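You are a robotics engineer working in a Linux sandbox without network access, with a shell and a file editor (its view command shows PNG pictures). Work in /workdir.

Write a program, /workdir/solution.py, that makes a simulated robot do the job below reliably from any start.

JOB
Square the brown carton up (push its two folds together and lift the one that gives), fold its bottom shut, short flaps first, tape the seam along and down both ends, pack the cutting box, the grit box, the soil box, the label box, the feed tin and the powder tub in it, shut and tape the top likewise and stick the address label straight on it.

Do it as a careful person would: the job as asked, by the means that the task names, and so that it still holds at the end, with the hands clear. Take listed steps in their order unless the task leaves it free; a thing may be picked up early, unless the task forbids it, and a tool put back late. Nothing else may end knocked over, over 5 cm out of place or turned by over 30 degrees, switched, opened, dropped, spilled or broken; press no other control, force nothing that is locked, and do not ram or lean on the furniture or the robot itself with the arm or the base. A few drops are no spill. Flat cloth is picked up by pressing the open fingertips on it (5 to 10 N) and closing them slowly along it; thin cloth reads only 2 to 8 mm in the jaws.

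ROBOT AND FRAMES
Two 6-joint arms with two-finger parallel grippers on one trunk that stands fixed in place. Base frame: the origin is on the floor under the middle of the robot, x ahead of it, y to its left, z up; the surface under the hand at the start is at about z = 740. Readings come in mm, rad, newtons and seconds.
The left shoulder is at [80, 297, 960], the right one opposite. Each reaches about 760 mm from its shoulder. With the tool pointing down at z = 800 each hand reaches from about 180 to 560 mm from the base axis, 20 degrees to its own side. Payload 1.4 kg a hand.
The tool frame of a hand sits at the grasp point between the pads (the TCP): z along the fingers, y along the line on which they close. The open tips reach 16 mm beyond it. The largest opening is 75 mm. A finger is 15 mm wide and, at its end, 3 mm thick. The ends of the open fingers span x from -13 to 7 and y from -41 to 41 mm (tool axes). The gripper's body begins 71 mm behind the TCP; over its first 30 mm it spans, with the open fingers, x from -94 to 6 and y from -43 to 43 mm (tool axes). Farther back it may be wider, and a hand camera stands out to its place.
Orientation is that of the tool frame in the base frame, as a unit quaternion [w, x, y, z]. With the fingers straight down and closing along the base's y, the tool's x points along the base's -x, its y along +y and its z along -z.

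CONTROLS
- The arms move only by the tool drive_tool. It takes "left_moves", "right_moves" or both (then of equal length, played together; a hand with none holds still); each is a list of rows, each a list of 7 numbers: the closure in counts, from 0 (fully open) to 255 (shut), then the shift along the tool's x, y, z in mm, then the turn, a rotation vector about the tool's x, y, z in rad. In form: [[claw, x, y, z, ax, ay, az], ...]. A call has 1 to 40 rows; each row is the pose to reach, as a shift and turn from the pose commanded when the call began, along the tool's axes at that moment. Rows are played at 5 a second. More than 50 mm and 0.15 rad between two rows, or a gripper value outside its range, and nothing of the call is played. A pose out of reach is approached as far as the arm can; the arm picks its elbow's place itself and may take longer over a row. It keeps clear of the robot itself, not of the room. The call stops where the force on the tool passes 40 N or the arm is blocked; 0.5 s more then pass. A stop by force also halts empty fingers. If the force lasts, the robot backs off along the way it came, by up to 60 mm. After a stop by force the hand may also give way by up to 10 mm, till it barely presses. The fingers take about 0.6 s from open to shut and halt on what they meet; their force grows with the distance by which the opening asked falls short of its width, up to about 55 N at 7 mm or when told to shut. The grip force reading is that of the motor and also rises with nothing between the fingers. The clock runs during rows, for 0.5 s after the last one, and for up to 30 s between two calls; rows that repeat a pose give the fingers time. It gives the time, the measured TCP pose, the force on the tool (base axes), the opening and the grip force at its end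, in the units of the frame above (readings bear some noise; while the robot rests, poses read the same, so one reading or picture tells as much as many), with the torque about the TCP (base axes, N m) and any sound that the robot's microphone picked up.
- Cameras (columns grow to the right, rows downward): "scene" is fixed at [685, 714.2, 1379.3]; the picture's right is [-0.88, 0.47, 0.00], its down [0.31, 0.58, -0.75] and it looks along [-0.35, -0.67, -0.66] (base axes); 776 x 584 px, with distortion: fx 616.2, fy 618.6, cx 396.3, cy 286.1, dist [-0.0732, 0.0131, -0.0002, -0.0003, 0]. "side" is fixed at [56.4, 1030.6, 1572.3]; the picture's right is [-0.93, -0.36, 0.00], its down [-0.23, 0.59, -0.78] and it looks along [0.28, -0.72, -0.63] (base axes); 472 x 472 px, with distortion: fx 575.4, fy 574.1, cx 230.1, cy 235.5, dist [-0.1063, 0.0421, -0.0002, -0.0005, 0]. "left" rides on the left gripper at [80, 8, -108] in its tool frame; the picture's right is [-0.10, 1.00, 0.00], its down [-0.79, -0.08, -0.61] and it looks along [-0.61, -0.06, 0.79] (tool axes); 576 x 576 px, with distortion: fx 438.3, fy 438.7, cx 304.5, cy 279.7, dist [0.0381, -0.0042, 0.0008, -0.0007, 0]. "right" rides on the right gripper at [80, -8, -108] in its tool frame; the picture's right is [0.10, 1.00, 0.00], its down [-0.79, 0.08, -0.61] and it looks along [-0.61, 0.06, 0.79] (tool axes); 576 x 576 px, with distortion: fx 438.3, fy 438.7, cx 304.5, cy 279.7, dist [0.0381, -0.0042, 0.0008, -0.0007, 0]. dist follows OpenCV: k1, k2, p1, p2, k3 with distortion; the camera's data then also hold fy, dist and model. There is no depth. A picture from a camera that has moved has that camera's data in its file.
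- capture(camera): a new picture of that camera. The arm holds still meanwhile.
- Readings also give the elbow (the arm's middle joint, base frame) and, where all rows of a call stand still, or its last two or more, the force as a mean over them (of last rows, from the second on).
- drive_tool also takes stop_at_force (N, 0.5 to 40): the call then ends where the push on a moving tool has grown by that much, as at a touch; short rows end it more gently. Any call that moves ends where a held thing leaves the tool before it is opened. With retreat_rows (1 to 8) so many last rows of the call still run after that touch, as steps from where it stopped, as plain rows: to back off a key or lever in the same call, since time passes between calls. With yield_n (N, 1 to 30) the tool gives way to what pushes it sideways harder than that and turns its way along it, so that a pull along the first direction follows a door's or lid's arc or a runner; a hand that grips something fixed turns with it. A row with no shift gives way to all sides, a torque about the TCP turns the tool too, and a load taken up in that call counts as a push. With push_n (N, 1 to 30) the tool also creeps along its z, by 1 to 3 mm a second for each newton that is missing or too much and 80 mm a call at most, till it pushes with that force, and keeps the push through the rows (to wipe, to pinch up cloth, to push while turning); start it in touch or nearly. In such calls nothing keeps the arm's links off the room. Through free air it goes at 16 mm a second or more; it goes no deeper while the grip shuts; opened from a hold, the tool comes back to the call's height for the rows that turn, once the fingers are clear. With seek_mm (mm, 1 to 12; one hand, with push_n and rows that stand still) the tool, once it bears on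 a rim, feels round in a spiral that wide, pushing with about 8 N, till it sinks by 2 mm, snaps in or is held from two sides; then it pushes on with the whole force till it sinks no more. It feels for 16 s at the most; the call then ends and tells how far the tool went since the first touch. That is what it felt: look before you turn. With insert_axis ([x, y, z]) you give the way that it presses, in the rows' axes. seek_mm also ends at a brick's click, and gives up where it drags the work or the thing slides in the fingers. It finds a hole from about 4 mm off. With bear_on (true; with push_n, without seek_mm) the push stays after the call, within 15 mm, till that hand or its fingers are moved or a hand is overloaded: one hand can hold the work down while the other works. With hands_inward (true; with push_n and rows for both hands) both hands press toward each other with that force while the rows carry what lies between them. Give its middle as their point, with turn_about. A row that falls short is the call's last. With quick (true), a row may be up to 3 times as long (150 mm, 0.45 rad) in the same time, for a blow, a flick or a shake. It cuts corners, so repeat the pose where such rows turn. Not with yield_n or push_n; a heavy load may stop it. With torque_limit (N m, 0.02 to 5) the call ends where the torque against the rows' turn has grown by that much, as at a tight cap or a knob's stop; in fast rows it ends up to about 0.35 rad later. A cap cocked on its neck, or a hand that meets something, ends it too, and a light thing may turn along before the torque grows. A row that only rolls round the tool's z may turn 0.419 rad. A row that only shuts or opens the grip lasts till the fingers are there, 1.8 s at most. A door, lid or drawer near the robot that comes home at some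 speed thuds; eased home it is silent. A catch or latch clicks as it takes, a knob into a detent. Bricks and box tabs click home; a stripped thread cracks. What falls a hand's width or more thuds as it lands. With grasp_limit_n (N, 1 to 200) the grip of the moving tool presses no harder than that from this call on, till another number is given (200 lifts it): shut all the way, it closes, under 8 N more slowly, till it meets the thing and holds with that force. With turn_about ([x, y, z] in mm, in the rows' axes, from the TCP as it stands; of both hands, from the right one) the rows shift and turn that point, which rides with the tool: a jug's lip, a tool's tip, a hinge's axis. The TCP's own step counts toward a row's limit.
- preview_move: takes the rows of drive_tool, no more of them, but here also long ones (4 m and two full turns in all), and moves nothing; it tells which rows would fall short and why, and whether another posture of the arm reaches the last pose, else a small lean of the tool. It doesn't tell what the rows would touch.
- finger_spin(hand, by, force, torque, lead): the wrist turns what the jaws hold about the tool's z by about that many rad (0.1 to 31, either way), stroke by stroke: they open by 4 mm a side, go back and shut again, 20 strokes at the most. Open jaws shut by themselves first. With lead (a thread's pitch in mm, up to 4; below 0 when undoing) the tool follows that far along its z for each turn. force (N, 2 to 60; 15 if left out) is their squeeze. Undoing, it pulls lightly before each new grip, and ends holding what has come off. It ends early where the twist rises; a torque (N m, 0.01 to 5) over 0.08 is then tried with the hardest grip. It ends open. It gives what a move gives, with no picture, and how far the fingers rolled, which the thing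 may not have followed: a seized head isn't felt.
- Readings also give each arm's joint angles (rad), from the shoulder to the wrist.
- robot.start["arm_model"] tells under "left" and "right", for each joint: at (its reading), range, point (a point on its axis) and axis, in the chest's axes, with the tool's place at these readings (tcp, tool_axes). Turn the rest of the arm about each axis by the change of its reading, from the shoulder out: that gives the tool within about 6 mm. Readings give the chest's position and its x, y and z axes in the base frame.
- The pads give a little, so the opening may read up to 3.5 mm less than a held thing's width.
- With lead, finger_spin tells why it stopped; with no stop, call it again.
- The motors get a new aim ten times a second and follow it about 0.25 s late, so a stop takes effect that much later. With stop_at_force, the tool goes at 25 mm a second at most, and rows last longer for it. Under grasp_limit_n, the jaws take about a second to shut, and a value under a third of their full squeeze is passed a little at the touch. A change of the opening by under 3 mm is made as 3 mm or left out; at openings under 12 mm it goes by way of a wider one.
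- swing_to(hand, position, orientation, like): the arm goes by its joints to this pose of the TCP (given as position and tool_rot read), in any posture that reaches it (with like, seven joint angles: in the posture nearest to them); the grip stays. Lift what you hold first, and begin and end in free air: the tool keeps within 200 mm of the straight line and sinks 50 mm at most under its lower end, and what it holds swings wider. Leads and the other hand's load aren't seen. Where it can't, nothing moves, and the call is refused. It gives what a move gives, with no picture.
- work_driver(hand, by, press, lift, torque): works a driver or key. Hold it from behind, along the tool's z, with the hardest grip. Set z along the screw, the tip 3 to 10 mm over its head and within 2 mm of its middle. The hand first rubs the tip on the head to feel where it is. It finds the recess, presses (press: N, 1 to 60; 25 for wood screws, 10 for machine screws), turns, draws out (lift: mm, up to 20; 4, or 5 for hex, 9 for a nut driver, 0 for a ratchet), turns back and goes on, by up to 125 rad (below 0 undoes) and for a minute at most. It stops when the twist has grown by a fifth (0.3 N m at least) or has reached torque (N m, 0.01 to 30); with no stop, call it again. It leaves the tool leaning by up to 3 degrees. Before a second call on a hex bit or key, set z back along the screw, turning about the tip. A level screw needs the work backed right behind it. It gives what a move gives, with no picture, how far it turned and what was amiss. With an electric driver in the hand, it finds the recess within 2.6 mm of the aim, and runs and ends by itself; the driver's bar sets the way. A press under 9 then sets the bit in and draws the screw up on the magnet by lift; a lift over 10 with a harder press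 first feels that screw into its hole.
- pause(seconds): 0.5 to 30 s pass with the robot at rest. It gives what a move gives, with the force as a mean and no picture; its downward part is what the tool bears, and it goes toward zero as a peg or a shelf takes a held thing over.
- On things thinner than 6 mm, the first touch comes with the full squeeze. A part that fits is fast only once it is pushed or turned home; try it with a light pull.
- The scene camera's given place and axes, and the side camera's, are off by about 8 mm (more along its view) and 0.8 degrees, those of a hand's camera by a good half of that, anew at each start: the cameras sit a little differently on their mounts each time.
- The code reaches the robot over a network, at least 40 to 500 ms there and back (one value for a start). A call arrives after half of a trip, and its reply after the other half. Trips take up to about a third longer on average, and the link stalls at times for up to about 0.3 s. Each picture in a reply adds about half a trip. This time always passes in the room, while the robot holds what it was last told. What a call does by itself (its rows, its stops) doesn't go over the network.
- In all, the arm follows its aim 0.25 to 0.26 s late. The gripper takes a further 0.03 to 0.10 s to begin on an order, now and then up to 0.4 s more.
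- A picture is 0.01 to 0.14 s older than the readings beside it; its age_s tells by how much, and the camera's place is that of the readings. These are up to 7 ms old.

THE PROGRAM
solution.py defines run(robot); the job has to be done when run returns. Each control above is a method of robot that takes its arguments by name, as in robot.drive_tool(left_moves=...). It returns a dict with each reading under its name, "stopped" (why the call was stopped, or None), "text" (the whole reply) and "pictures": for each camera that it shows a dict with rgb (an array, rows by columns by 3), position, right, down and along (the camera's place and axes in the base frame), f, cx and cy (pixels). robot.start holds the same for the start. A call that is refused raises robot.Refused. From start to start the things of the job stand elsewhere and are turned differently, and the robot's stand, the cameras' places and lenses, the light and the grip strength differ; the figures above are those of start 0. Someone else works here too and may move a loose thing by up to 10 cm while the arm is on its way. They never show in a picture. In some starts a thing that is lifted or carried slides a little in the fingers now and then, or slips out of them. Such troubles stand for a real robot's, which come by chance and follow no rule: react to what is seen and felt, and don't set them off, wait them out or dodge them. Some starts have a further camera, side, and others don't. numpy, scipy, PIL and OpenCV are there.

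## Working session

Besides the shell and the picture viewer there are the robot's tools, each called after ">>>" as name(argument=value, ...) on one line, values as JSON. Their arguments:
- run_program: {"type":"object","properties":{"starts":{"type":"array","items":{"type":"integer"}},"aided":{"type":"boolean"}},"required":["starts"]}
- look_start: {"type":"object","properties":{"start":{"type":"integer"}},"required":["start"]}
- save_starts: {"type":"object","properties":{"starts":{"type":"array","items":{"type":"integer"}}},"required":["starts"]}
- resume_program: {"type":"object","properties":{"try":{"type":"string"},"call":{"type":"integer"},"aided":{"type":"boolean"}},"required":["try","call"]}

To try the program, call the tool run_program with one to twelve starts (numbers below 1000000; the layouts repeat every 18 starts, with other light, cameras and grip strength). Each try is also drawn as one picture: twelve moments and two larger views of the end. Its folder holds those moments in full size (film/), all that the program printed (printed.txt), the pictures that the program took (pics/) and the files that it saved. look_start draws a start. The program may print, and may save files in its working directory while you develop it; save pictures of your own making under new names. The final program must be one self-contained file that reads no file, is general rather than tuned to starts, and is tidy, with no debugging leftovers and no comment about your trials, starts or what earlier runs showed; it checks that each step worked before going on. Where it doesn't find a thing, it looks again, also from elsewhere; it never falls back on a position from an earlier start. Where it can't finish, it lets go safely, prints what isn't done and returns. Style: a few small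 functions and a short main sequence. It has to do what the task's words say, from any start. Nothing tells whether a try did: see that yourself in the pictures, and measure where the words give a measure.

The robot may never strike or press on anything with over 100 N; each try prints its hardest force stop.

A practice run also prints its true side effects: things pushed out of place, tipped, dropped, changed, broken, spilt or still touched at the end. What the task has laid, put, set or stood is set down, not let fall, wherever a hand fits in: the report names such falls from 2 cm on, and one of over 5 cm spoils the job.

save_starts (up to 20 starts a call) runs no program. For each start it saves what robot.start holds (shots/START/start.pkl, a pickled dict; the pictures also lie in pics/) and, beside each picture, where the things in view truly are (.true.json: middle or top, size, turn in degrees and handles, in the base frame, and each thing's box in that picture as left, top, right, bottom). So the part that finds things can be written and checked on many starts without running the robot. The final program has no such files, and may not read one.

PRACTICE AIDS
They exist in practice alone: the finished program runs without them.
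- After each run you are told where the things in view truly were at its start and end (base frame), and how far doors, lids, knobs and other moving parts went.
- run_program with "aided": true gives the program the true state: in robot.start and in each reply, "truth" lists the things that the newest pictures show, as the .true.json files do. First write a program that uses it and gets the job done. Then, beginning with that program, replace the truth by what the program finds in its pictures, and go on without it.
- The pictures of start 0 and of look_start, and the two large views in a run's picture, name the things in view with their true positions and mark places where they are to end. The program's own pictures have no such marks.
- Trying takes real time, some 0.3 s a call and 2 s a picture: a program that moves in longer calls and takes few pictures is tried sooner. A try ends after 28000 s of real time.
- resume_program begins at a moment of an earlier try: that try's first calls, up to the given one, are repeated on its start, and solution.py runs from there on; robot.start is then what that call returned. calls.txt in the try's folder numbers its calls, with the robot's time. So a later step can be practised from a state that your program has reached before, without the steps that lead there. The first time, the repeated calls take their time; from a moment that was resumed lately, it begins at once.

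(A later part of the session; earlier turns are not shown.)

View /workdir/pics/a.png

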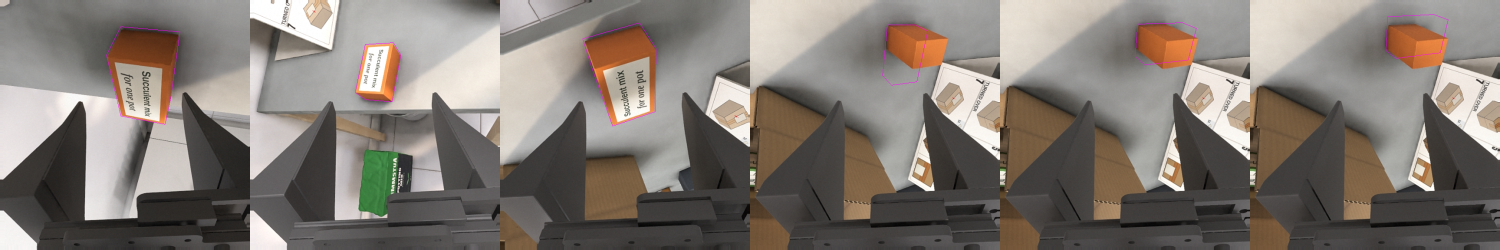

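```bash
cd /workdir; ls; wc -l src/*.py; cat dev/exp.py; cat dev/stub.py; cat src/j_pack.py
```

```text
dev
pics
runs
shots
solution.py
src
start0
tab.py
   224 src/a_geo.py
   313 src/b_arm.py
    38 src/c_model.py
   215 src/d_calib.py
   290 src/e_see.py
   239 src/f_square.py
   153 src/g_turn.py
   127 src/h_shut.py
   226 src/i_tape.py
   253 src/j_pack.py
   129 src/k_label.py
    58 src/l_job.py
  2265 total
from lib import *
def run(robot):
    play(robot)
import sys; sys.path.insert(0,'/workdir/dev')
def run(robot):
    import contextlib, traceback, os
    with open(f'/workdir/dev/log_{os.getpid()}.txt','a',buffering=1) as f, contextlib.redirect_stdout(f):
        try:
            import exp
            exp.run(robot)
        except Exception: traceback.print_exc(file=f)


# ---------------------------------------------------------------- packing

# The places in the carton: away from the robot, and along the seam.
GOODS = {'powder tub': (17, -93), 'label box': (-4, 26), 'feed tin': (54, -49),
         'soil box': (-52, -69), 'cutting box': (-57, 34), 'grit box': (53, 25)}


def spins(item):
    """The turns that leave an item as it is."""
    return pose(R=turn(Z, np.arange(0, 360, 20 if item.half[0] == item.half[1] else 180)))


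def grips(item):
    """Hand poses in an item's frame, and how ill each suits."""
    length, width, height = item.half
    ways = A(list(itertools.product(np.r_[-56, -48, -42, -36, -30:31:10], np.unique(A([-1, -.5, 0, .5, 1]) * (length - 12) * (length > width)))))
    points = ways[:, 1:] * X + max(height - 12, 5) * Z
    return placed(points, turn(Y, ways[:, 0]) @ DOWN, (-1, 0, 7)), norm(ways / (50, 40)) ** 2


def reach_costs(rig, arm, poses, boxes, width):
    return rig.strain(arm, poses.reshape(-1, 4, 4), boxes, width=width, partner=False, point=BEYOND).reshape(poses.shape[:-2])


def open_for(item):
    return min(75, 2 * item.half[1] + 30)


def table_holds(rig, arm, item, frames, room, rolls=(0,)):
    """For an item at each of the frames and each grip: the best hand pose and its cost."""
    rolls = np.repeat(rolls, len(spins(item)))
    stances = np.resize(spins(item), (len(rolls), 4, 4)) @ placed(5 * Z, turn(X, rolls), 5 * Z)
    poses = (frames[:, None] @ stances)[:, None] @ grips(item)[0][:, None]
    costs = np.maximum(*[reach_costs(rig, arm, moved(poses, lift * Z), room, open_for(item)) for lift in (0, 55)]) + (rolls / 8) ** 2
    return np.take_along_axis(poses, costs.argmin(2)[..., None, None, None], 2)[:, :, 0], costs.min(2)


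def shaft(carton):
    """Thick walls round the inside of the open carton."""
    return [box(carton.wall(k) @ pose((15 - CARD / 2, 0, np.sign(carton.T[2, 2]) * FLAP / 2)), (30, (WIDTH, LENGTH)[k % 2], HEIGHT + FLAP))
            for k in range(4)]


def packing_paths(rig, arm, item, carton, boxes):
    """For each grip the best way down between the flaps to the item's place, and its cost."""
    (across, along), (_, width, height), frame = GOODS[item.name], item.half, level_frame(carton)
    side, rolls, (holds, dislike) = np.sign(across), A([0, 9, 18]), grips(item)
    edge = (across - side * width, along, TABLE + 9)
    rests = frame @ placed(A(edge), turn(Y, -side * rolls), (-side * width, 0, -height)) @ pose(R=turn(Z, 90))
    finals = (rests[:, None] @ spins(item)).reshape(-1, 4, 4) @ holds[:, None]
    sides, ends = boxes + shaft(carton)[1::2], shaft(carton)[::2]
    costs = sum(reach_costs(rig, arm, finals, near, 2 * width + 8) for near in (sides, ends)) + np.repeat(rolls / 18, len(spins(item)))
    picks = np.argsort(costs, axis=1)[:, :2]
    finals, costs = np.take_along_axis(finals, picks[..., None, None], 1), np.take_along_axis(costs, picks, 1)
    lifts, shifts, leans = A([(220, 1, 1), (145, 1, .6), (85, 1, .2), (46, 0, 0), (0, 0, 0)]).T[..., None]
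    outward = np.cross(unit(pos(frame) - (60, 300 * arm.side, 0)), Z)
    paths = A([pose(pos(finals)[:, :, None] + lifts * Z + shifts * times(ori(frame), (-.4 * across, shift, 0)),
                    rot(np.radians(lean * leans) * outward) @ ori(finals)[:, :, None]) for shift in (-20, 0, 20) for lean in (0, 25)])
    paths = np.moveaxis(paths, 0, 1).reshape(len(holds), -1, 5, 4, 4)
    costs = np.tile(costs, 6) + reach_costs(rig, arm, paths[:, :, :3], sides + ends, 2 * width + 8).max(2) + np.repeat([0, .3] * 3, 2)
    return paths[np.arange(len(holds)), costs.argmin(1)], costs.min(1) + dislike


def spare_places(scene, item, keep_off, near, count):
    """Free places for an item on the table, those nearest to a point first, and how cramped they are."""
    spots = A(list(itertools.product(range(200, 681, 20), range(-100, 501, 20), (0,) if len(spins(item)) > 2 else (0, 45, 90, 135))), float)
    frames = flat_pose(spots, item.T[2, 3])
    points = apply(frames[:, None], rim(item.half))
    cramped = (np.maximum(0, 26 - clearance(points, scene.boxes(item.name), table=False).min(1)) / 8) ** 2
    cramped += (np.maximum(0, -clearance(points, keep_off, table=False).min(1)) / 4) ** 2 + (np.maximum(0, -scene.on_table(points).min(1)) / 4) ** 2
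    cramped += norm(pos(frames) - near) / 200
    best = np.argsort(cramped)[:count // len(spins(item))]
    return frames[best], cramped[best]


def table_takes(rig, item, boxes):
    return {arm: table_holds(rig, arm, item, item.T[None], boxes, (0, -9, 9, -17, 17)) for arm in rig.arms}


def plan_shift(rig, scene, item, takes, keep_off, near, inward=None):
    """An arm, its grip and its path to a spare place, from where the item is easy to take again or to pack."""
    frames, cramped = spare_places(scene, item, keep_off, near, 200)
    puts, options = {arm: table_holds(rig, arm, item, frames, scene.boxes(item.name)) for arm in rig.arms}, []
    onward = np.min([(puts[arm][1] + (inward[arm] if inward else grips(item)[1])).min(1) for arm in rig.arms], axis=0)
    for arm, (poses, costs) in takes.items():
        total = costs + puts[arm][1] + (onward + cramped)[:, None] + grips(item)[1]
        i, k = np.unravel_index(total.argmin(), total.shape)
        path = moved(puts[arm][0][i, k], A([[55], [1]]) * Z)
        options.append(Record(cost=total[i, k] + 4, arm=arm, grip=inv(item.T) @ poses[0, k], path=path, place=frames[i]))
    return min(options, key=lambda o: o.cost + way_cost(rig, scene, item, o))


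def way_cost(rig, scene, item, plan):
    """How hard it is for the plan's arm to get from its rest to the item and on from there."""
    over = moved(item.T @ plan.grip, 55 * Z)
    ends = (rest_pose(plan.arm), plan.path[0])
    return sum(min(40, rig.route(plan.arm, end, over, scene.boxes(item.name), False)[1] / 3) for end in ends)


def plan_packing(rig, scene, item):
    """An arm, its grip and its path into the carton, or else to a place from where the item can be packed."""
    takes, options, inward = table_takes(rig, item, scene.boxes(item.name)), [], {}
    for arm, (poses, costs) in takes.items():
        paths, inward[arm] = packing_paths(rig, arm, item, scene.carton, scene.room(item.name) + packed_boxes(scene))
        k = (costs[0] + inward[arm]).argmin()
        options.append(Record(cost=costs[0, k] + inward[arm][k], arm=arm, grip=inv(item.T) @ poses[0, k], path=paths[k], place=None))
    if min(o.cost for o in options) > 13:
        options.append(plan_shift(rig, scene, item, takes, [], pos(scene.carton.T), inward))
    return min(options, key=lambda o: o.cost + way_cost(rig, scene, item, o))


def packed_boxes(scene):
    frame = level_frame(scene.carton)
    return [box(frame @ pose((*GOODS[name], TABLE + 8 + SIZES[name][2] / 2), turn(Z, 90)), A(SIZES[name]) - 8) for name in scene.packed]


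def easiest(rig, scene, names):
    """The item that is easiest to take, with a liking for the order of the names."""
    def cost(item):
        return min((table_holds(rig, arm, item, item.T[None], scene.boxes(item.name), (0, -17, 17))[1][0] + grips(item)[1]).min()
                   for arm in rig.arms) + 2 * names.index(item.name)
    return min((scene.things[name] for name in names), key=cost)


def grasp(rig, scene, arm, name, grip, width, force):
    """Takes a thing with the hand at a pose in its frame, if it is still in its place; otherwise finds it anew."""
    item, before = scene.things[name], scene.things[name].T

    def unmoved(seen):
        return seen and norm(pos(seen.T) - pos(before)) < 12 and apart(ori(seen.T), ori(before)) < 10
    arm.width, arm.point = min(75, width + 30), np.zeros(3)
    rig.travel(arm, moved(before @ grip, 55 * Z), scene.boxes(), rest=1)
    seen = refit([rig.shoot(arm.hand)], item)
    if unmoved(seen):
        item.T = between(before, seen.T, .7)
    elif unmoved(see_thing(rig, scene, name)):
        rig.travel(arm, moved(item.T @ grip, 55 * Z), scene.boxes())
    else:
        return False
    rig.move({arm: moved(item.T @ grip, 28 * Z)}, speed=80)
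    rig.settle(arm, within=1.5, tries=2)
    rig.move({arm: item.T @ grip}, speed=50)
    rig.settle(arm, within=2, tries=1)
    rig.grip(arm, 0, grasp_limit_n=force)
    note('grip', name, arm.opening, width)  # DEV
    arm.least, arm.hold = width - 9, grip @ pose(pos(inv(item.T @ grip) @ arm.T) * (1, 0, 1))
    if abs(arm.opening - width) < 7:
        arm.held = item
        return True
    rig.grip(arm, min(75, width + 30), grasp_limit_n=200)
    rig.move({arm: moved(arm.aim, 55 * Z)})
    see_thing(rig, scene, name)
    return False


def let_go(rig, arm, width):
    arm.held, arm.load, arm.weight = None, [], 0
    rig.grip(arm, min(75, width), grasp_limit_n=200)


def find_dropped(rig, scene, arm):
    """Finds what has slipped out of a hand, in the carton or on the table."""
    item, T = arm.held, arm.T @ inv(arm.hold)
    item.T = flat_pose(A([*pos(T)[:2], heading(T[:3, 0])]), TABLE + item.half[2])
    let_go(rig, arm, 2 * item.half[1] + 8)
    over = (np.abs(apply(inv(scene.carton.T), pos(T))[:2]) < (LENGTH / 2, WIDTH / 2)).all()
    if over and item.name in GOODS and scene.carton.T[2, 2] < -.5:
        scene.packed.append(scene.things.pop(item.name).name)
    else:
        see_thing(rig, scene, item.name)


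def ease_down(rig, arm, goal):
    """Lowers what is held; if it lands on a neighbour, feels round for the gap."""
    rig.move({arm: moved(goal, 12 * Z)}, speed=40, rest=1)
    for bearing in range(0, 720, 80):
        height = arm.T[2, 3] - goal[2, 3]
        if height < 19:
            break
        note('feel', round(height))  # DEV
        rig.move({arm: moved(goal, (height - 12) * Z + times(turn(Z, bearing), (8 + bearing / 60) * X))}, speed=40, rest=1)
    rig.move({arm: moved(arm.aim, (max(goal[2, 3], arm.T[2, 3] - 19) - arm.aim[2, 3]) * Z)}, speed=40, rest=1)


def transfer(rig, scene, item, plan):
    """Takes an item and sets it down at the end of the plan's path."""
    arm, (length, width, height) = plan.arm, item.half
    park(rig, rig.other(arm), scene.boxes())
    note('cost', item.name[:4] + arm.hand[0] + ('' if plan.place is None else '>'), plan.cost)  # DEV
    if not grasp(rig, scene, arm, item.name, plan.grip, 2 * width, 9):
        return
    arm.load = [(*apply(inv(plan.grip), x * (length - width) * X), np.hypot(width, height)) for x in (-1, 0, 1)]
    path = plan.path @ inv(plan.grip) @ arm.hold
    rig.move({arm: moved(arm.aim, 55 * Z)}, speed=100)
    rig.travel(arm, path[0], scene.boxes(item.name), speed=170)
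    if plan.place is None:
        rig.move({arm: path[:-2]}, speed=90)
    rig.move({arm: path[-2]}, speed=60)
    rig.settle(arm, within=2, tries=2)
    ease_down(rig, arm, path[-1])
    let_go(rig, arm, 2 * width + 8)
    rig.move({arm: path[-2::-1]}, speed=90)
    if plan.place is None:
        scene.packed.append(scene.things.pop(item.name).name)
    else:
        item.T = plan.place


def packing_spot(scene):
    """A free place near the carton's own from where the left hand reaches all of its floor."""
    frames = moved(scene.spot, A(list(itertools.product(range(-40, 21, 10), range(0, 81, 10), [0]))))
    cost = norm(pos(frames) - pos(scene.spot)) / 40 + (np.maximum(0, norm(pos(frames) - (60, 300, 0)) - 478) / 12) ** 2
    cost += crowding(frames, rim(A([90, 125])), scene.room(*GOODS), 35) / 3 + crowding(frames, rim(A([90, 125])), scene.room(), 25)
    cost += crowding(frames, rim(A([90, 125])), [item for name, item in scene.things.items() if name in GOODS], 75) / 20
    return frames[(cost + (np.maximum(0, 95 - scene.on_table(pos(frames))) / 8) ** 2).argmin()]


def pack(rig, scene):
    for _ in range(14):
        names = [name for name in GOODS if name in scene.things]
        if not names:
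            return
        bring(rig, scene, 22, packing_spot(scene))
        item = easiest(rig, scene, names)
        transfer(rig, scene, item, plan_packing(rig, scene, item))
        see_carton(rig, scene, shift=40, flaps=10)
    raise Failed('not all goods are packed')


def working_zone(scene, goal):
    """Boxes round where the carton and the hands will pass."""
    flat = [box(T, (450, 200, 300)) for T in between(scene.carton.T, goal.T, (.5, 1))] + [box(goal.T, (510, 200, 120))]
    return flat + [box(scene.spot @ pose((x, y, TABLE)), (across, along, 200)) for x, y, across, along in ((-35, 0, 330, 290), (0, -5, 94, 354))]


def make_room(rig, scene):
    """Lays the gun ready and moves goods out of the carton's way."""
    fixed = scene.room(GUN, *GOODS)
    scene.spot = work_spot(scene, fixed)
    zone = working_zone(scene, elbow_room(scene, fixed))
    shift_gun(rig, scene, handy_place(rig, scene, zone))
    park(rig, rig.right, scene.boxes())
    for _ in range(8):
        names = [name for name, item in scene.things.items() if name in GOODS and clearance(apply(item.T, rim(item.half)), zone, False).min() < -10]
        if not names:
            return
        item = easiest(rig, scene, names)
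        plan = plan_shift(rig, scene, item, table_takes(rig, item, scene.boxes(item.name)), zone, pos(item.T))
        if norm(pos(plan.place) - pos(item.T)) < 15:
            return
        transfer(rig, scene, item, plan)
```

```bash
cd /workdir; cat src/l_job.py; cat src/b_arm.py
```

```text
# ---------------------------------------------------------------- the job

STEPS = (make_room, square_up, stand_on_end, fold_in, seal, turn_over, pack, fold_in, seal, put_gun_back, label_carton)


def clear_hands(rig, scene):
    """Takes both hands off the work, lays the gun down if it is held, and parks the arms."""
    for arm in rig.arms:
        if arm.force.any():
            rig.move({arm: [arm.aim, moved(arm.aim, 30 * Z - 30 * arm.aim[:3, 2])]}, {arm: 0 * Z}, speed=80)
    for arm in rig.arms:
        if arm.held and arm.held.name == GUN and arm.opening > arm.least:
            leave_gun(rig, scene, arm.held.T)
        elif arm.held:
            find_dropped(rig, scene, arm)
    for arm in rig.arms:
        park(rig, arm, scene.boxes())


def states_of(carton):
    """The states in which a step that was broken off may have left the carton."""
    if abs(carton.T[2, 2]) < .5:
        return [carton] + [carton.but(corner=corner) for corner in (2., 30., 60., 90.) if not carton.flaps.max() > 45]
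    shorts, longs = upper_flaps(carton)
    return [carton] + [carton.folded(dict(zip(shorts + longs, (88, 88, *pair)))) for pair in ((45, 0), (0, 45), (45, 45), (90, 90))]


def persist(rig, scene, step):
    """Does a step; if it fails, clears the hands, looks at the carton and begins it again."""
    for attempt in range(4):
        try:
            if attempt:
                clear_hands(rig, scene)
                see_carton(rig, scene, states_of(scene.carton), corner=10, flaps=15)
            return step(rig, scene)
        except (Failed, rig.robot.Refused) as trouble:
            print('Trouble:', trouble)
    raise Failed(f'"{title(step)}" failed four times')


def title(step):
    return step.__name__.replace('_', ' ')


def run(robot):
    rig, scene, todo = Rig(robot), None, list(STEPS)
    try:
        scene = find_things(rig)
        while todo:
            persist(rig, scene, todo[0])
            todo.pop(0)
    except (Failed, robot.Refused) as trouble:
        print(f'Given up because {trouble}. Not done:', ', '.join(map(title, todo)))
    if scene:
        with contextlib.suppress(Failed, robot.Refused):
            clear_hands(rig, scene)

# ---------------------------------------------------------------- moving the arms

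SHORT, CROWDED = 'out of reach', 'the other arm is in the way'


class Arm:
    """One arm: where it truly is, where it is meant to be, and the command that puts it there."""

    def __init__(self, hand, error):
        self.hand, self.side = hand, SIDE[hand]
        self.error = error              # joint zeros, place of the foot, seat of the camera
        self.width, self.force = 75., np.zeros(3)
        self.point = TIP                # where the force acts, in the tool's frame
        self.load, self.least = [], 0   # balls round what is held, and the least opening that holds it
        self.held = self.hold = None    # what it has taken, and the hand's pose in that thing's frame
        self.sighted = None             # the frame of what it holds, in the tool's frame, as its camera saw it
        self.weight, self.centre = 0., TIP
        self.sense, self.trim = np.zeros(6), np.zeros(6)

    def take(self, reply):
        w, x, y, z = reply[self.hand + '_tool_rot']
        self.read = pose(reply[self.hand + '_position'], Rotation.from_quat([x, y, z, w]).as_matrix())
        self.opening, self.felt = reply[self.hand + '_width'], A(reply[self.hand + '_ft_force'])

    @property
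    def bent(self):
        q = joints(self.hand, self.read)[0]
        frames = links(self.hand, q)
        return q + sag(frames) - GIVE * self.torque(frames, self.force, self.point)

    def torque(self, frames, force, point):
        return torques(frames, apply(frames[-1], point), force) + torques(frames, apply(frames[-1], self.centre), self.weight * Z)

    @property
    def T(self):
        return moved(links(self.hand, self.bent + self.error[:6])[-1], self.error[6:9])

    def angles(self, T, force=np.zeros(3), point=None):
        """The readings that belong to a true pose, the lead that makes a force there, and the margin to the limits."""
        T = moved(T, -self.error[6:9])
        q, margin = joints(self.hand, T)
        frames = links(self.hand, q)
        torque = self.torque(frames, force, self.point if point is None else point)
        q = q - self.error[:6] - sag(frames) + GIVE * torque
        lead = torque / STIFFNESS
        return q, lead, np.minimum(np.minimum(q + lead - LOW, HIGH - q - lead).min(-1), np.maximum(margin, 0) * 3 + margin)

    @property
    def ahead(self):
        """How far the point on which the force acts lies from its aim."""
        return apply(self.T, self.point) - apply(self.aim, self.point)

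    def balls(self, width=None):
        return np.vstack([hull(self.hand, self.width if width is None else width)] + [(6, *b) for b in self.load])

    def forget(self):
        """After a stop the robot takes the measured pose for its command."""
        self.raw, self.aim = self.read, self.T
        self.force, self.sense, self.trim = np.zeros(3), np.zeros(6), np.zeros(6)

    def commands(self, path, forces):
        """Joint commands along a path that make up for the joints' errors, friction and softness."""
        q, lead, _ = self.angles(path, forces)
        last, rows = self.angles(self.aim, self.force)[0], []
        for now, push in zip(q, lead):
            step, last = now - last, now
            self.trim = self.trim * np.exp(-np.abs(step) / np.where(step * self.trim < 0, .003, .1))
            self.sense = np.clip(self.sense + step / .003, -1, 1)
            rows.append(now + push + FRICTION * self.sense + self.trim)
        return np.clip(rows, LOW + .01, HIGH - .01)


class Rig:
    """The robot, moved by true poses and by the forces that the hands are to exert."""

    def __init__(self, robot):
        self.robot, self.error, self.heard = robot, np.zeros(42), set()
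        self.errors = {name: self.error[slot] for name, slot in SLOTS.items()}
        self.fixed = [name for name in robot.start['pictures'] if name not in HANDS]
        self.arms = [Arm(hand, self.errors[hand]) for hand in HANDS]
        self.left, self.right = self.arms
        self.take(robot.start)
        for arm in self.arms:
            self.zero(arm)

    def take(self, reply):
        self.clock = reply.get('clock', getattr(self, 'clock', 0))
        for arm in self.arms:
            if arm.hand + '_position' in reply:
                arm.take(reply)

    def call(self, name, **arguments):
        reply = getattr(self.robot, name)(**arguments)
        self.take(reply)
        self.heard.update(*(re.findall(r'\w+', line) for line in re.findall('heard: (.*)', reply['text'])))
        return reply

    def other(self, arm):
        return self.right if arm is self.left else self.left

    def shoot(self, name):
        return Shot(self, name, self.call('capture', camera=name)['pictures'][name])

    def wait(self, seconds):
        self.call('pause', seconds=float(np.clip(seconds, .5, 30)))

    def zero(self, arm):
        """Makes the robot's command known by setting it to the pose that is read."""
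        T = arm.read
        x, y, z, w = Rotation.from_matrix(ori(T)).as_quat()
        try:
            self.call('swing_to', hand=arm.hand, position=pos(T).tolist(), orientation=[w, x, y, z])
            arm.unsure = False
        except self.robot.Refused:
            arm.unsure = True
        arm.forget()
        arm.raw = T

    def send(self, commands, widths=None, **options):
        """Plays joint commands {arm: rows}, with more rows where the steps are long. Tells why it stopped, if it did."""
        poses = {arm: np.concatenate([[arm.raw], links(arm.hand, q)[-1]]) for arm, q in commands.items()}
        steps = np.max([np.maximum(norm(np.diff(pos(T), axis=0)) / 46, apart(ori(T[1:]), ori(T[:-1])) / 8)
                        for T in poses.values()], axis=0)
        index, part = A([(i, (k + 1) / n) for i, n in enumerate(np.floor(steps).astype(int) + 1) for k in range(n)]).T
        for first in range(0, len(index), 40):
            i, moves, ends = index[first:first + 40].astype(int), {}, {}
            for arm, T in poses.items():
                rows = between(T[i], T[i + 1], part[first:first + 40])
                ends[arm], rows = rows[-1], inv(arm.raw) @ rows
                width = widths[arm][i] if widths else np.full(len(i), arm.width)
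                moves[arm.hand + '_moves'] = np.c_[np.clip(255 * (1 - width / 75), 0, 255), pos(rows), rotvec(ori(rows))].tolist()
            reply = self.call('drive_tool', **moves, **options)
            for arm in poses:
                arm.raw = ends[arm]
                if arm.load and (arm.opening < arm.least or 'left the tool' in reply['text']):
                    self.after_stop({**reply, 'text': ''}, commands, widths, i) if reply['stopped'] else self.zero(arm)
                    arm.load, arm.weight = [], 0
                    raise Slipped(f'something slipped out of the {arm.hand} hand')
            if reply['stopped']:
                return self.after_stop(reply, commands, widths, i)
            if 'out of reach' in reply['text']:
                for arm in poses:
                    self.zero(arm)
                return CROWDED if 'other arm' in reply['text'] else SHORT

    def after_stop(self, reply, commands, widths, index):
        """A stop slackens both arms: renews the push of one that stood still, and goes on if nothing was amiss."""
        for arm in self.arms:
            arm.raw, arm.unsure = arm.read, True
        row = re.search(r'stopped in row (\d+)', reply['text'])
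        rest = slice(index[int(row[1]) - 1 if row else -1], None)
        still = {arm: arm.commands(A([arm.aim] * 2), arm.force) for arm in self.arms if arm not in commands and arm.force.any()}
        harmless = 'left the tool' in reply['text']
        if still:
            self.send(still)
        if harmless:
            return self.send({arm: q[rest] for arm, q in commands.items()}, widths and {arm: w[rest] for arm, w in widths.items()})
        for arm in commands:
            self.zero(arm)
        return reply['stopped']

    def move(self, paths, forces=None, speed=150, rest=0, widths=None, **options):
        """Moves arms together along {arm: poses}; the {arm: forces} that they exert and their widths change from pose to pose."""
        keys, states = {}, {}
        for arm, path in zip(paths, np.broadcast_arrays(*[np.reshape(path, (-1, 4, 4)) for path in paths.values()])):
            keys[arm] = np.concatenate([[arm.aim], path])
            states[arm] = np.tile(np.r_[arm.force, arm.width], (len(keys[arm]), 1))
            states[arm][1:, :3], states[arm][1:, 3] = (forces or {}).get(arm, arm.force), (widths or {}).get(arm, arm.width)
        spans = np.max([np.max([norm(np.diff(apply(T, arm.point), axis=0)) / speed,
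                                apart(ori(T[1:]), ori(T[:-1])) / min(38, 12 + speed / 5),
                                norm(np.diff(states[arm], axis=0) / (12, 12, 12, 25))], axis=0) for arm, T in keys.items()], axis=0)
        clock = np.r_[0, np.cumsum(spans + 1e-6)]
        count = int(np.ceil(clock[-1] * 5))
        u = np.interp(np.arange(1, count + rest + 1) / count * clock[-1], clock, np.arange(len(clock)))
        i = np.minimum(u.astype(int), len(spans) - 1)
        commands, openings = {}, {}
        for arm, T in keys.items():
            state = states[arm][i] + (u - i)[:, None] * (states[arm][i + 1] - states[arm][i])
            commands[arm], openings[arm] = arm.commands(between(T[i], T[i + 1], u - i, arm.point), state[:, :3]), state[:, 3]
            arm.aim, arm.force, arm.width = T[-1], state[-1, :3], state[-1, 3]
        return self.send(commands, openings, **options)

    def grip(self, arm, width, **options):
        arm.width = width
        return self.move({arm: arm.aim}, rest=3, **options)

    def settle(self, *arms, within=1., tries=4):
        """Corrects what is left of the position error of hands that touch nothing."""
        for _ in range(tries):
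            commands = {}
            for arm in arms:
                if max(norm(arm.ahead), 2 * apart(ori(arm.T), ori(arm.aim))) > within:
                    now = joints(arm.hand, arm.read)[0]
                    want, lead, _ = arm.angles(arm.aim, arm.force)
                    short, lag = want - now, joints(arm.hand, arm.raw)[0] - now - lead
                    way = np.sign(short)
                    lag = np.where(np.abs(short) > .0008, way * np.maximum(way * lag, .75 * FRICTION), lag - short)
                    arm.sense = np.clip(lag / FRICTION, -1, 1)
                    arm.trim = np.clip(lag - FRICTION * arm.sense, -.04, .04)
                    commands[arm] = arm.commands(A([arm.aim] * 2), arm.force)
            if not commands or self.send(commands):
                return

    def room(self, arm, q, balls, boxes, partner=None):
        """The free distance round each ball of an arm: to the boxes, and to the other arm at a pose (False: leave it out)."""
        centres = ball_centres(arm.hand, q, balls)
        room = clearance(centres, BODY + boxes)
        local = apply(inv(links(arm.hand, q)[1])[..., None, :, :], centres)
        own = norm(local - np.clip(local[..., 2:], 0, 264) * Z) - 45
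        room = np.where(balls[:, 0] > 3, np.minimum(room, own), room)
        if partner is not False:
            other = self.other(arm)
            theirs = other.balls()
            theirs = theirs[theirs[:, 4] > 4]
            points = ball_centres(other.hand, joints(other.hand, other.aim if partner is None else partner)[0], theirs)
            bulk = theirs[:, 4] + 8 + 10 * (theirs[:, 0] < 4)
            gaps = [(spatial.distance.cdist(part, points) - bulk).min(-1) for part in np.array_split(centres.reshape(-1, 3), room.size // 4000 + 1)]
            room = np.minimum(room, np.concatenate(gaps).reshape(room.shape) - 10 * (balls[:, 0] < 4))
        return room - balls[:, 4]

    def strain(self, arm, poses, boxes, force=np.zeros(3), width=None, partner=None, point=None):
        """A cost for each pose: near 0 with room to spare, over 20 at a joint's limit or in a collision."""
        point = arm.point if point is None else point
        q, _, margin = arm.angles(poses, force, point)
        cost = (np.maximum(0, .22 - margin) / .09) ** 2 + 50 * (margin < .02)
        balls = arm.balls(width)
        reach = np.where(balls[:, 0] < 6, 200, np.hypot(balls[:, 1] - point[0], balls[:, 3] - point[2]))
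        balls, need, fit = balls[reach > 22], np.minimum(20, reach[reach > 22] / 5), margin > 0
        if fit.any():
            room = (self.room(arm, q[fit] + arm.error[:6], balls, boxes, partner) / need).min(-1)
            cost[fit] += 8 * np.maximum(0, 1 - room) ** 2 + 12 * (room < 0)
        return cost

    def route(self, arm, start, goal, boxes, partner=None):
        """The poses on the best way round the boxes and the other arm, and a cost that is over 10 where it grazes them."""
        ends = A([start, goal])
        lifts = [moved(ends, lift * Z - back * ends[:, :3, 2]) for lift, back in ((0, 60), (70, 0), (140, 0), (130, 80), (240, 0))]
        spots = [pose((x, y * arm.side, z), turn(Y, -50) @ DOWN) for x in (330, 450) for y in (-60, 150, 380) for z in (1000, 1150)]
        nodes, margin = joints(arm.hand, np.concatenate([ends, *lifts, spots]))
        nodes = np.vstack([np.clip(nodes[:2], LOW, HIGH), nodes[2:][margin[2:] > .05]])
        balls = arm.balls()
        need = np.minimum(22, self.room(arm, nodes[:2], balls, boxes, partner) - 1)
        origin = ball_centres(arm.hand, nodes[:2], balls)

        def leg(i, j):
            size = np.abs(nodes[i] - nodes[j]).max()
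            return np.linspace(nodes[i], nodes[j], int(size / .04) + 2)

        def cost(i, j):
            q = leg(i, j)
            gone = norm(ball_centres(arm.hand, q, balls)[:, None] - origin)
            lack = np.minimum(22, (need + gone / 6).min(1)) - self.room(arm, q, balls, boxes, partner)
            return ((np.maximum(0, lack.max(-1)) / 7) ** 3).sum()

        queue, done = [(0, True, (0,))], set()
        while True:
            total, checked, route = heapq.heappop(queue)
            if route[-1] in done:
                continue
            if not checked:
                heapq.heappush(queue, (total + cost(*route[-2:]), True, route))
            elif route[-1] == 1:
                break
            else:
                done.add(route[-1])
                for j in set(range(len(nodes))) - done:
                    heapq.heappush(queue, (total + .1 + norm((nodes[j] - nodes[route[-1]]) * [1, 1, 1, .6, .6, .3]), False, route + (j,)))
        path = links(arm.hand, np.vstack([leg(i, j)[1:] for i, j in zip(route, route[1:])]))[-1]
        path[-1] = goal
        return path, total

    def make_way(self, arm):
        """Draws an arm up and away from the other."""
        mine, theirs = [ball_centres(a.hand, joints(a.hand, a.aim)[0], a.balls()) for a in (arm, self.other(arm))]
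        gaps = mine[:, None] - theirs
        away = unit((gaps / norm(gaps)[..., None] ** 5).sum((0, 1)))
        self.move({arm: moved(arm.aim, 50 * (away + arm.side * Y) * (1, 1, 0) + 40 * Z)})

    def travel(self, arm, goal, boxes, speed=200, rest=0):
        """Takes an arm round the boxes and the other arm to a pose."""
        other = self.other(arm)
        for attempt in range(4):
            if arm.unsure:
                self.zero(arm)
            path, cost = self.route(arm, arm.aim, goal, boxes)
            note('cost', 'route' + arm.hand[0], cost * (cost > 12))  # DEV
            stopped = self.move({arm: path}, speed=speed, rest=rest)
            if not stopped and (arm.unsure or norm(arm.ahead) > 14 or apart(ori(arm.T), ori(goal)) > 4):
                note('astray', arm.hand, arm.ahead, apart(ori(arm.T), ori(goal)))  # DEV
                self.zero(arm)
                stopped = self.move({arm: goal})
            if norm(pos(arm.T) - pos(goal)) < 40:
                return
            self.make_way(other if stopped == CROWDED and attempt % 2 and not other.force.any() else arm)
        raise Failed(f'the {arm.hand} arm does not get where it should')


def smoothest(orientations, costs, stiffness=1.):
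    """Picks one orientation for each stage so that their costs and the turns between them are least."""
    keep = [np.argsort(c)[:500] for c in costs]
    options = [np.broadcast_to(orientations, (len(costs),) + orientations.shape[-3:][-3:])[i][k] for i, k in enumerate(keep)]
    total, back = costs[0][keep[0]], []
    for before, now, c, k in zip(options, options[1:], costs[1:], keep[1:]):
        turns = 3 - now.reshape(-1, 9) @ before.reshape(-1, 9).T
        ways = total + 15 * stiffness * turns
        back.append(ways.argmin(1))
        total = ways.min(1) + c[k]
    picks = [total.argmin()]
    for b in back[::-1]:
        picks.insert(0, b[picks[0]])
    return A([o[i] for o, i in zip(options, picks)]), max(c[k[i]] for c, k, i in zip(costs, keep, picks))
```

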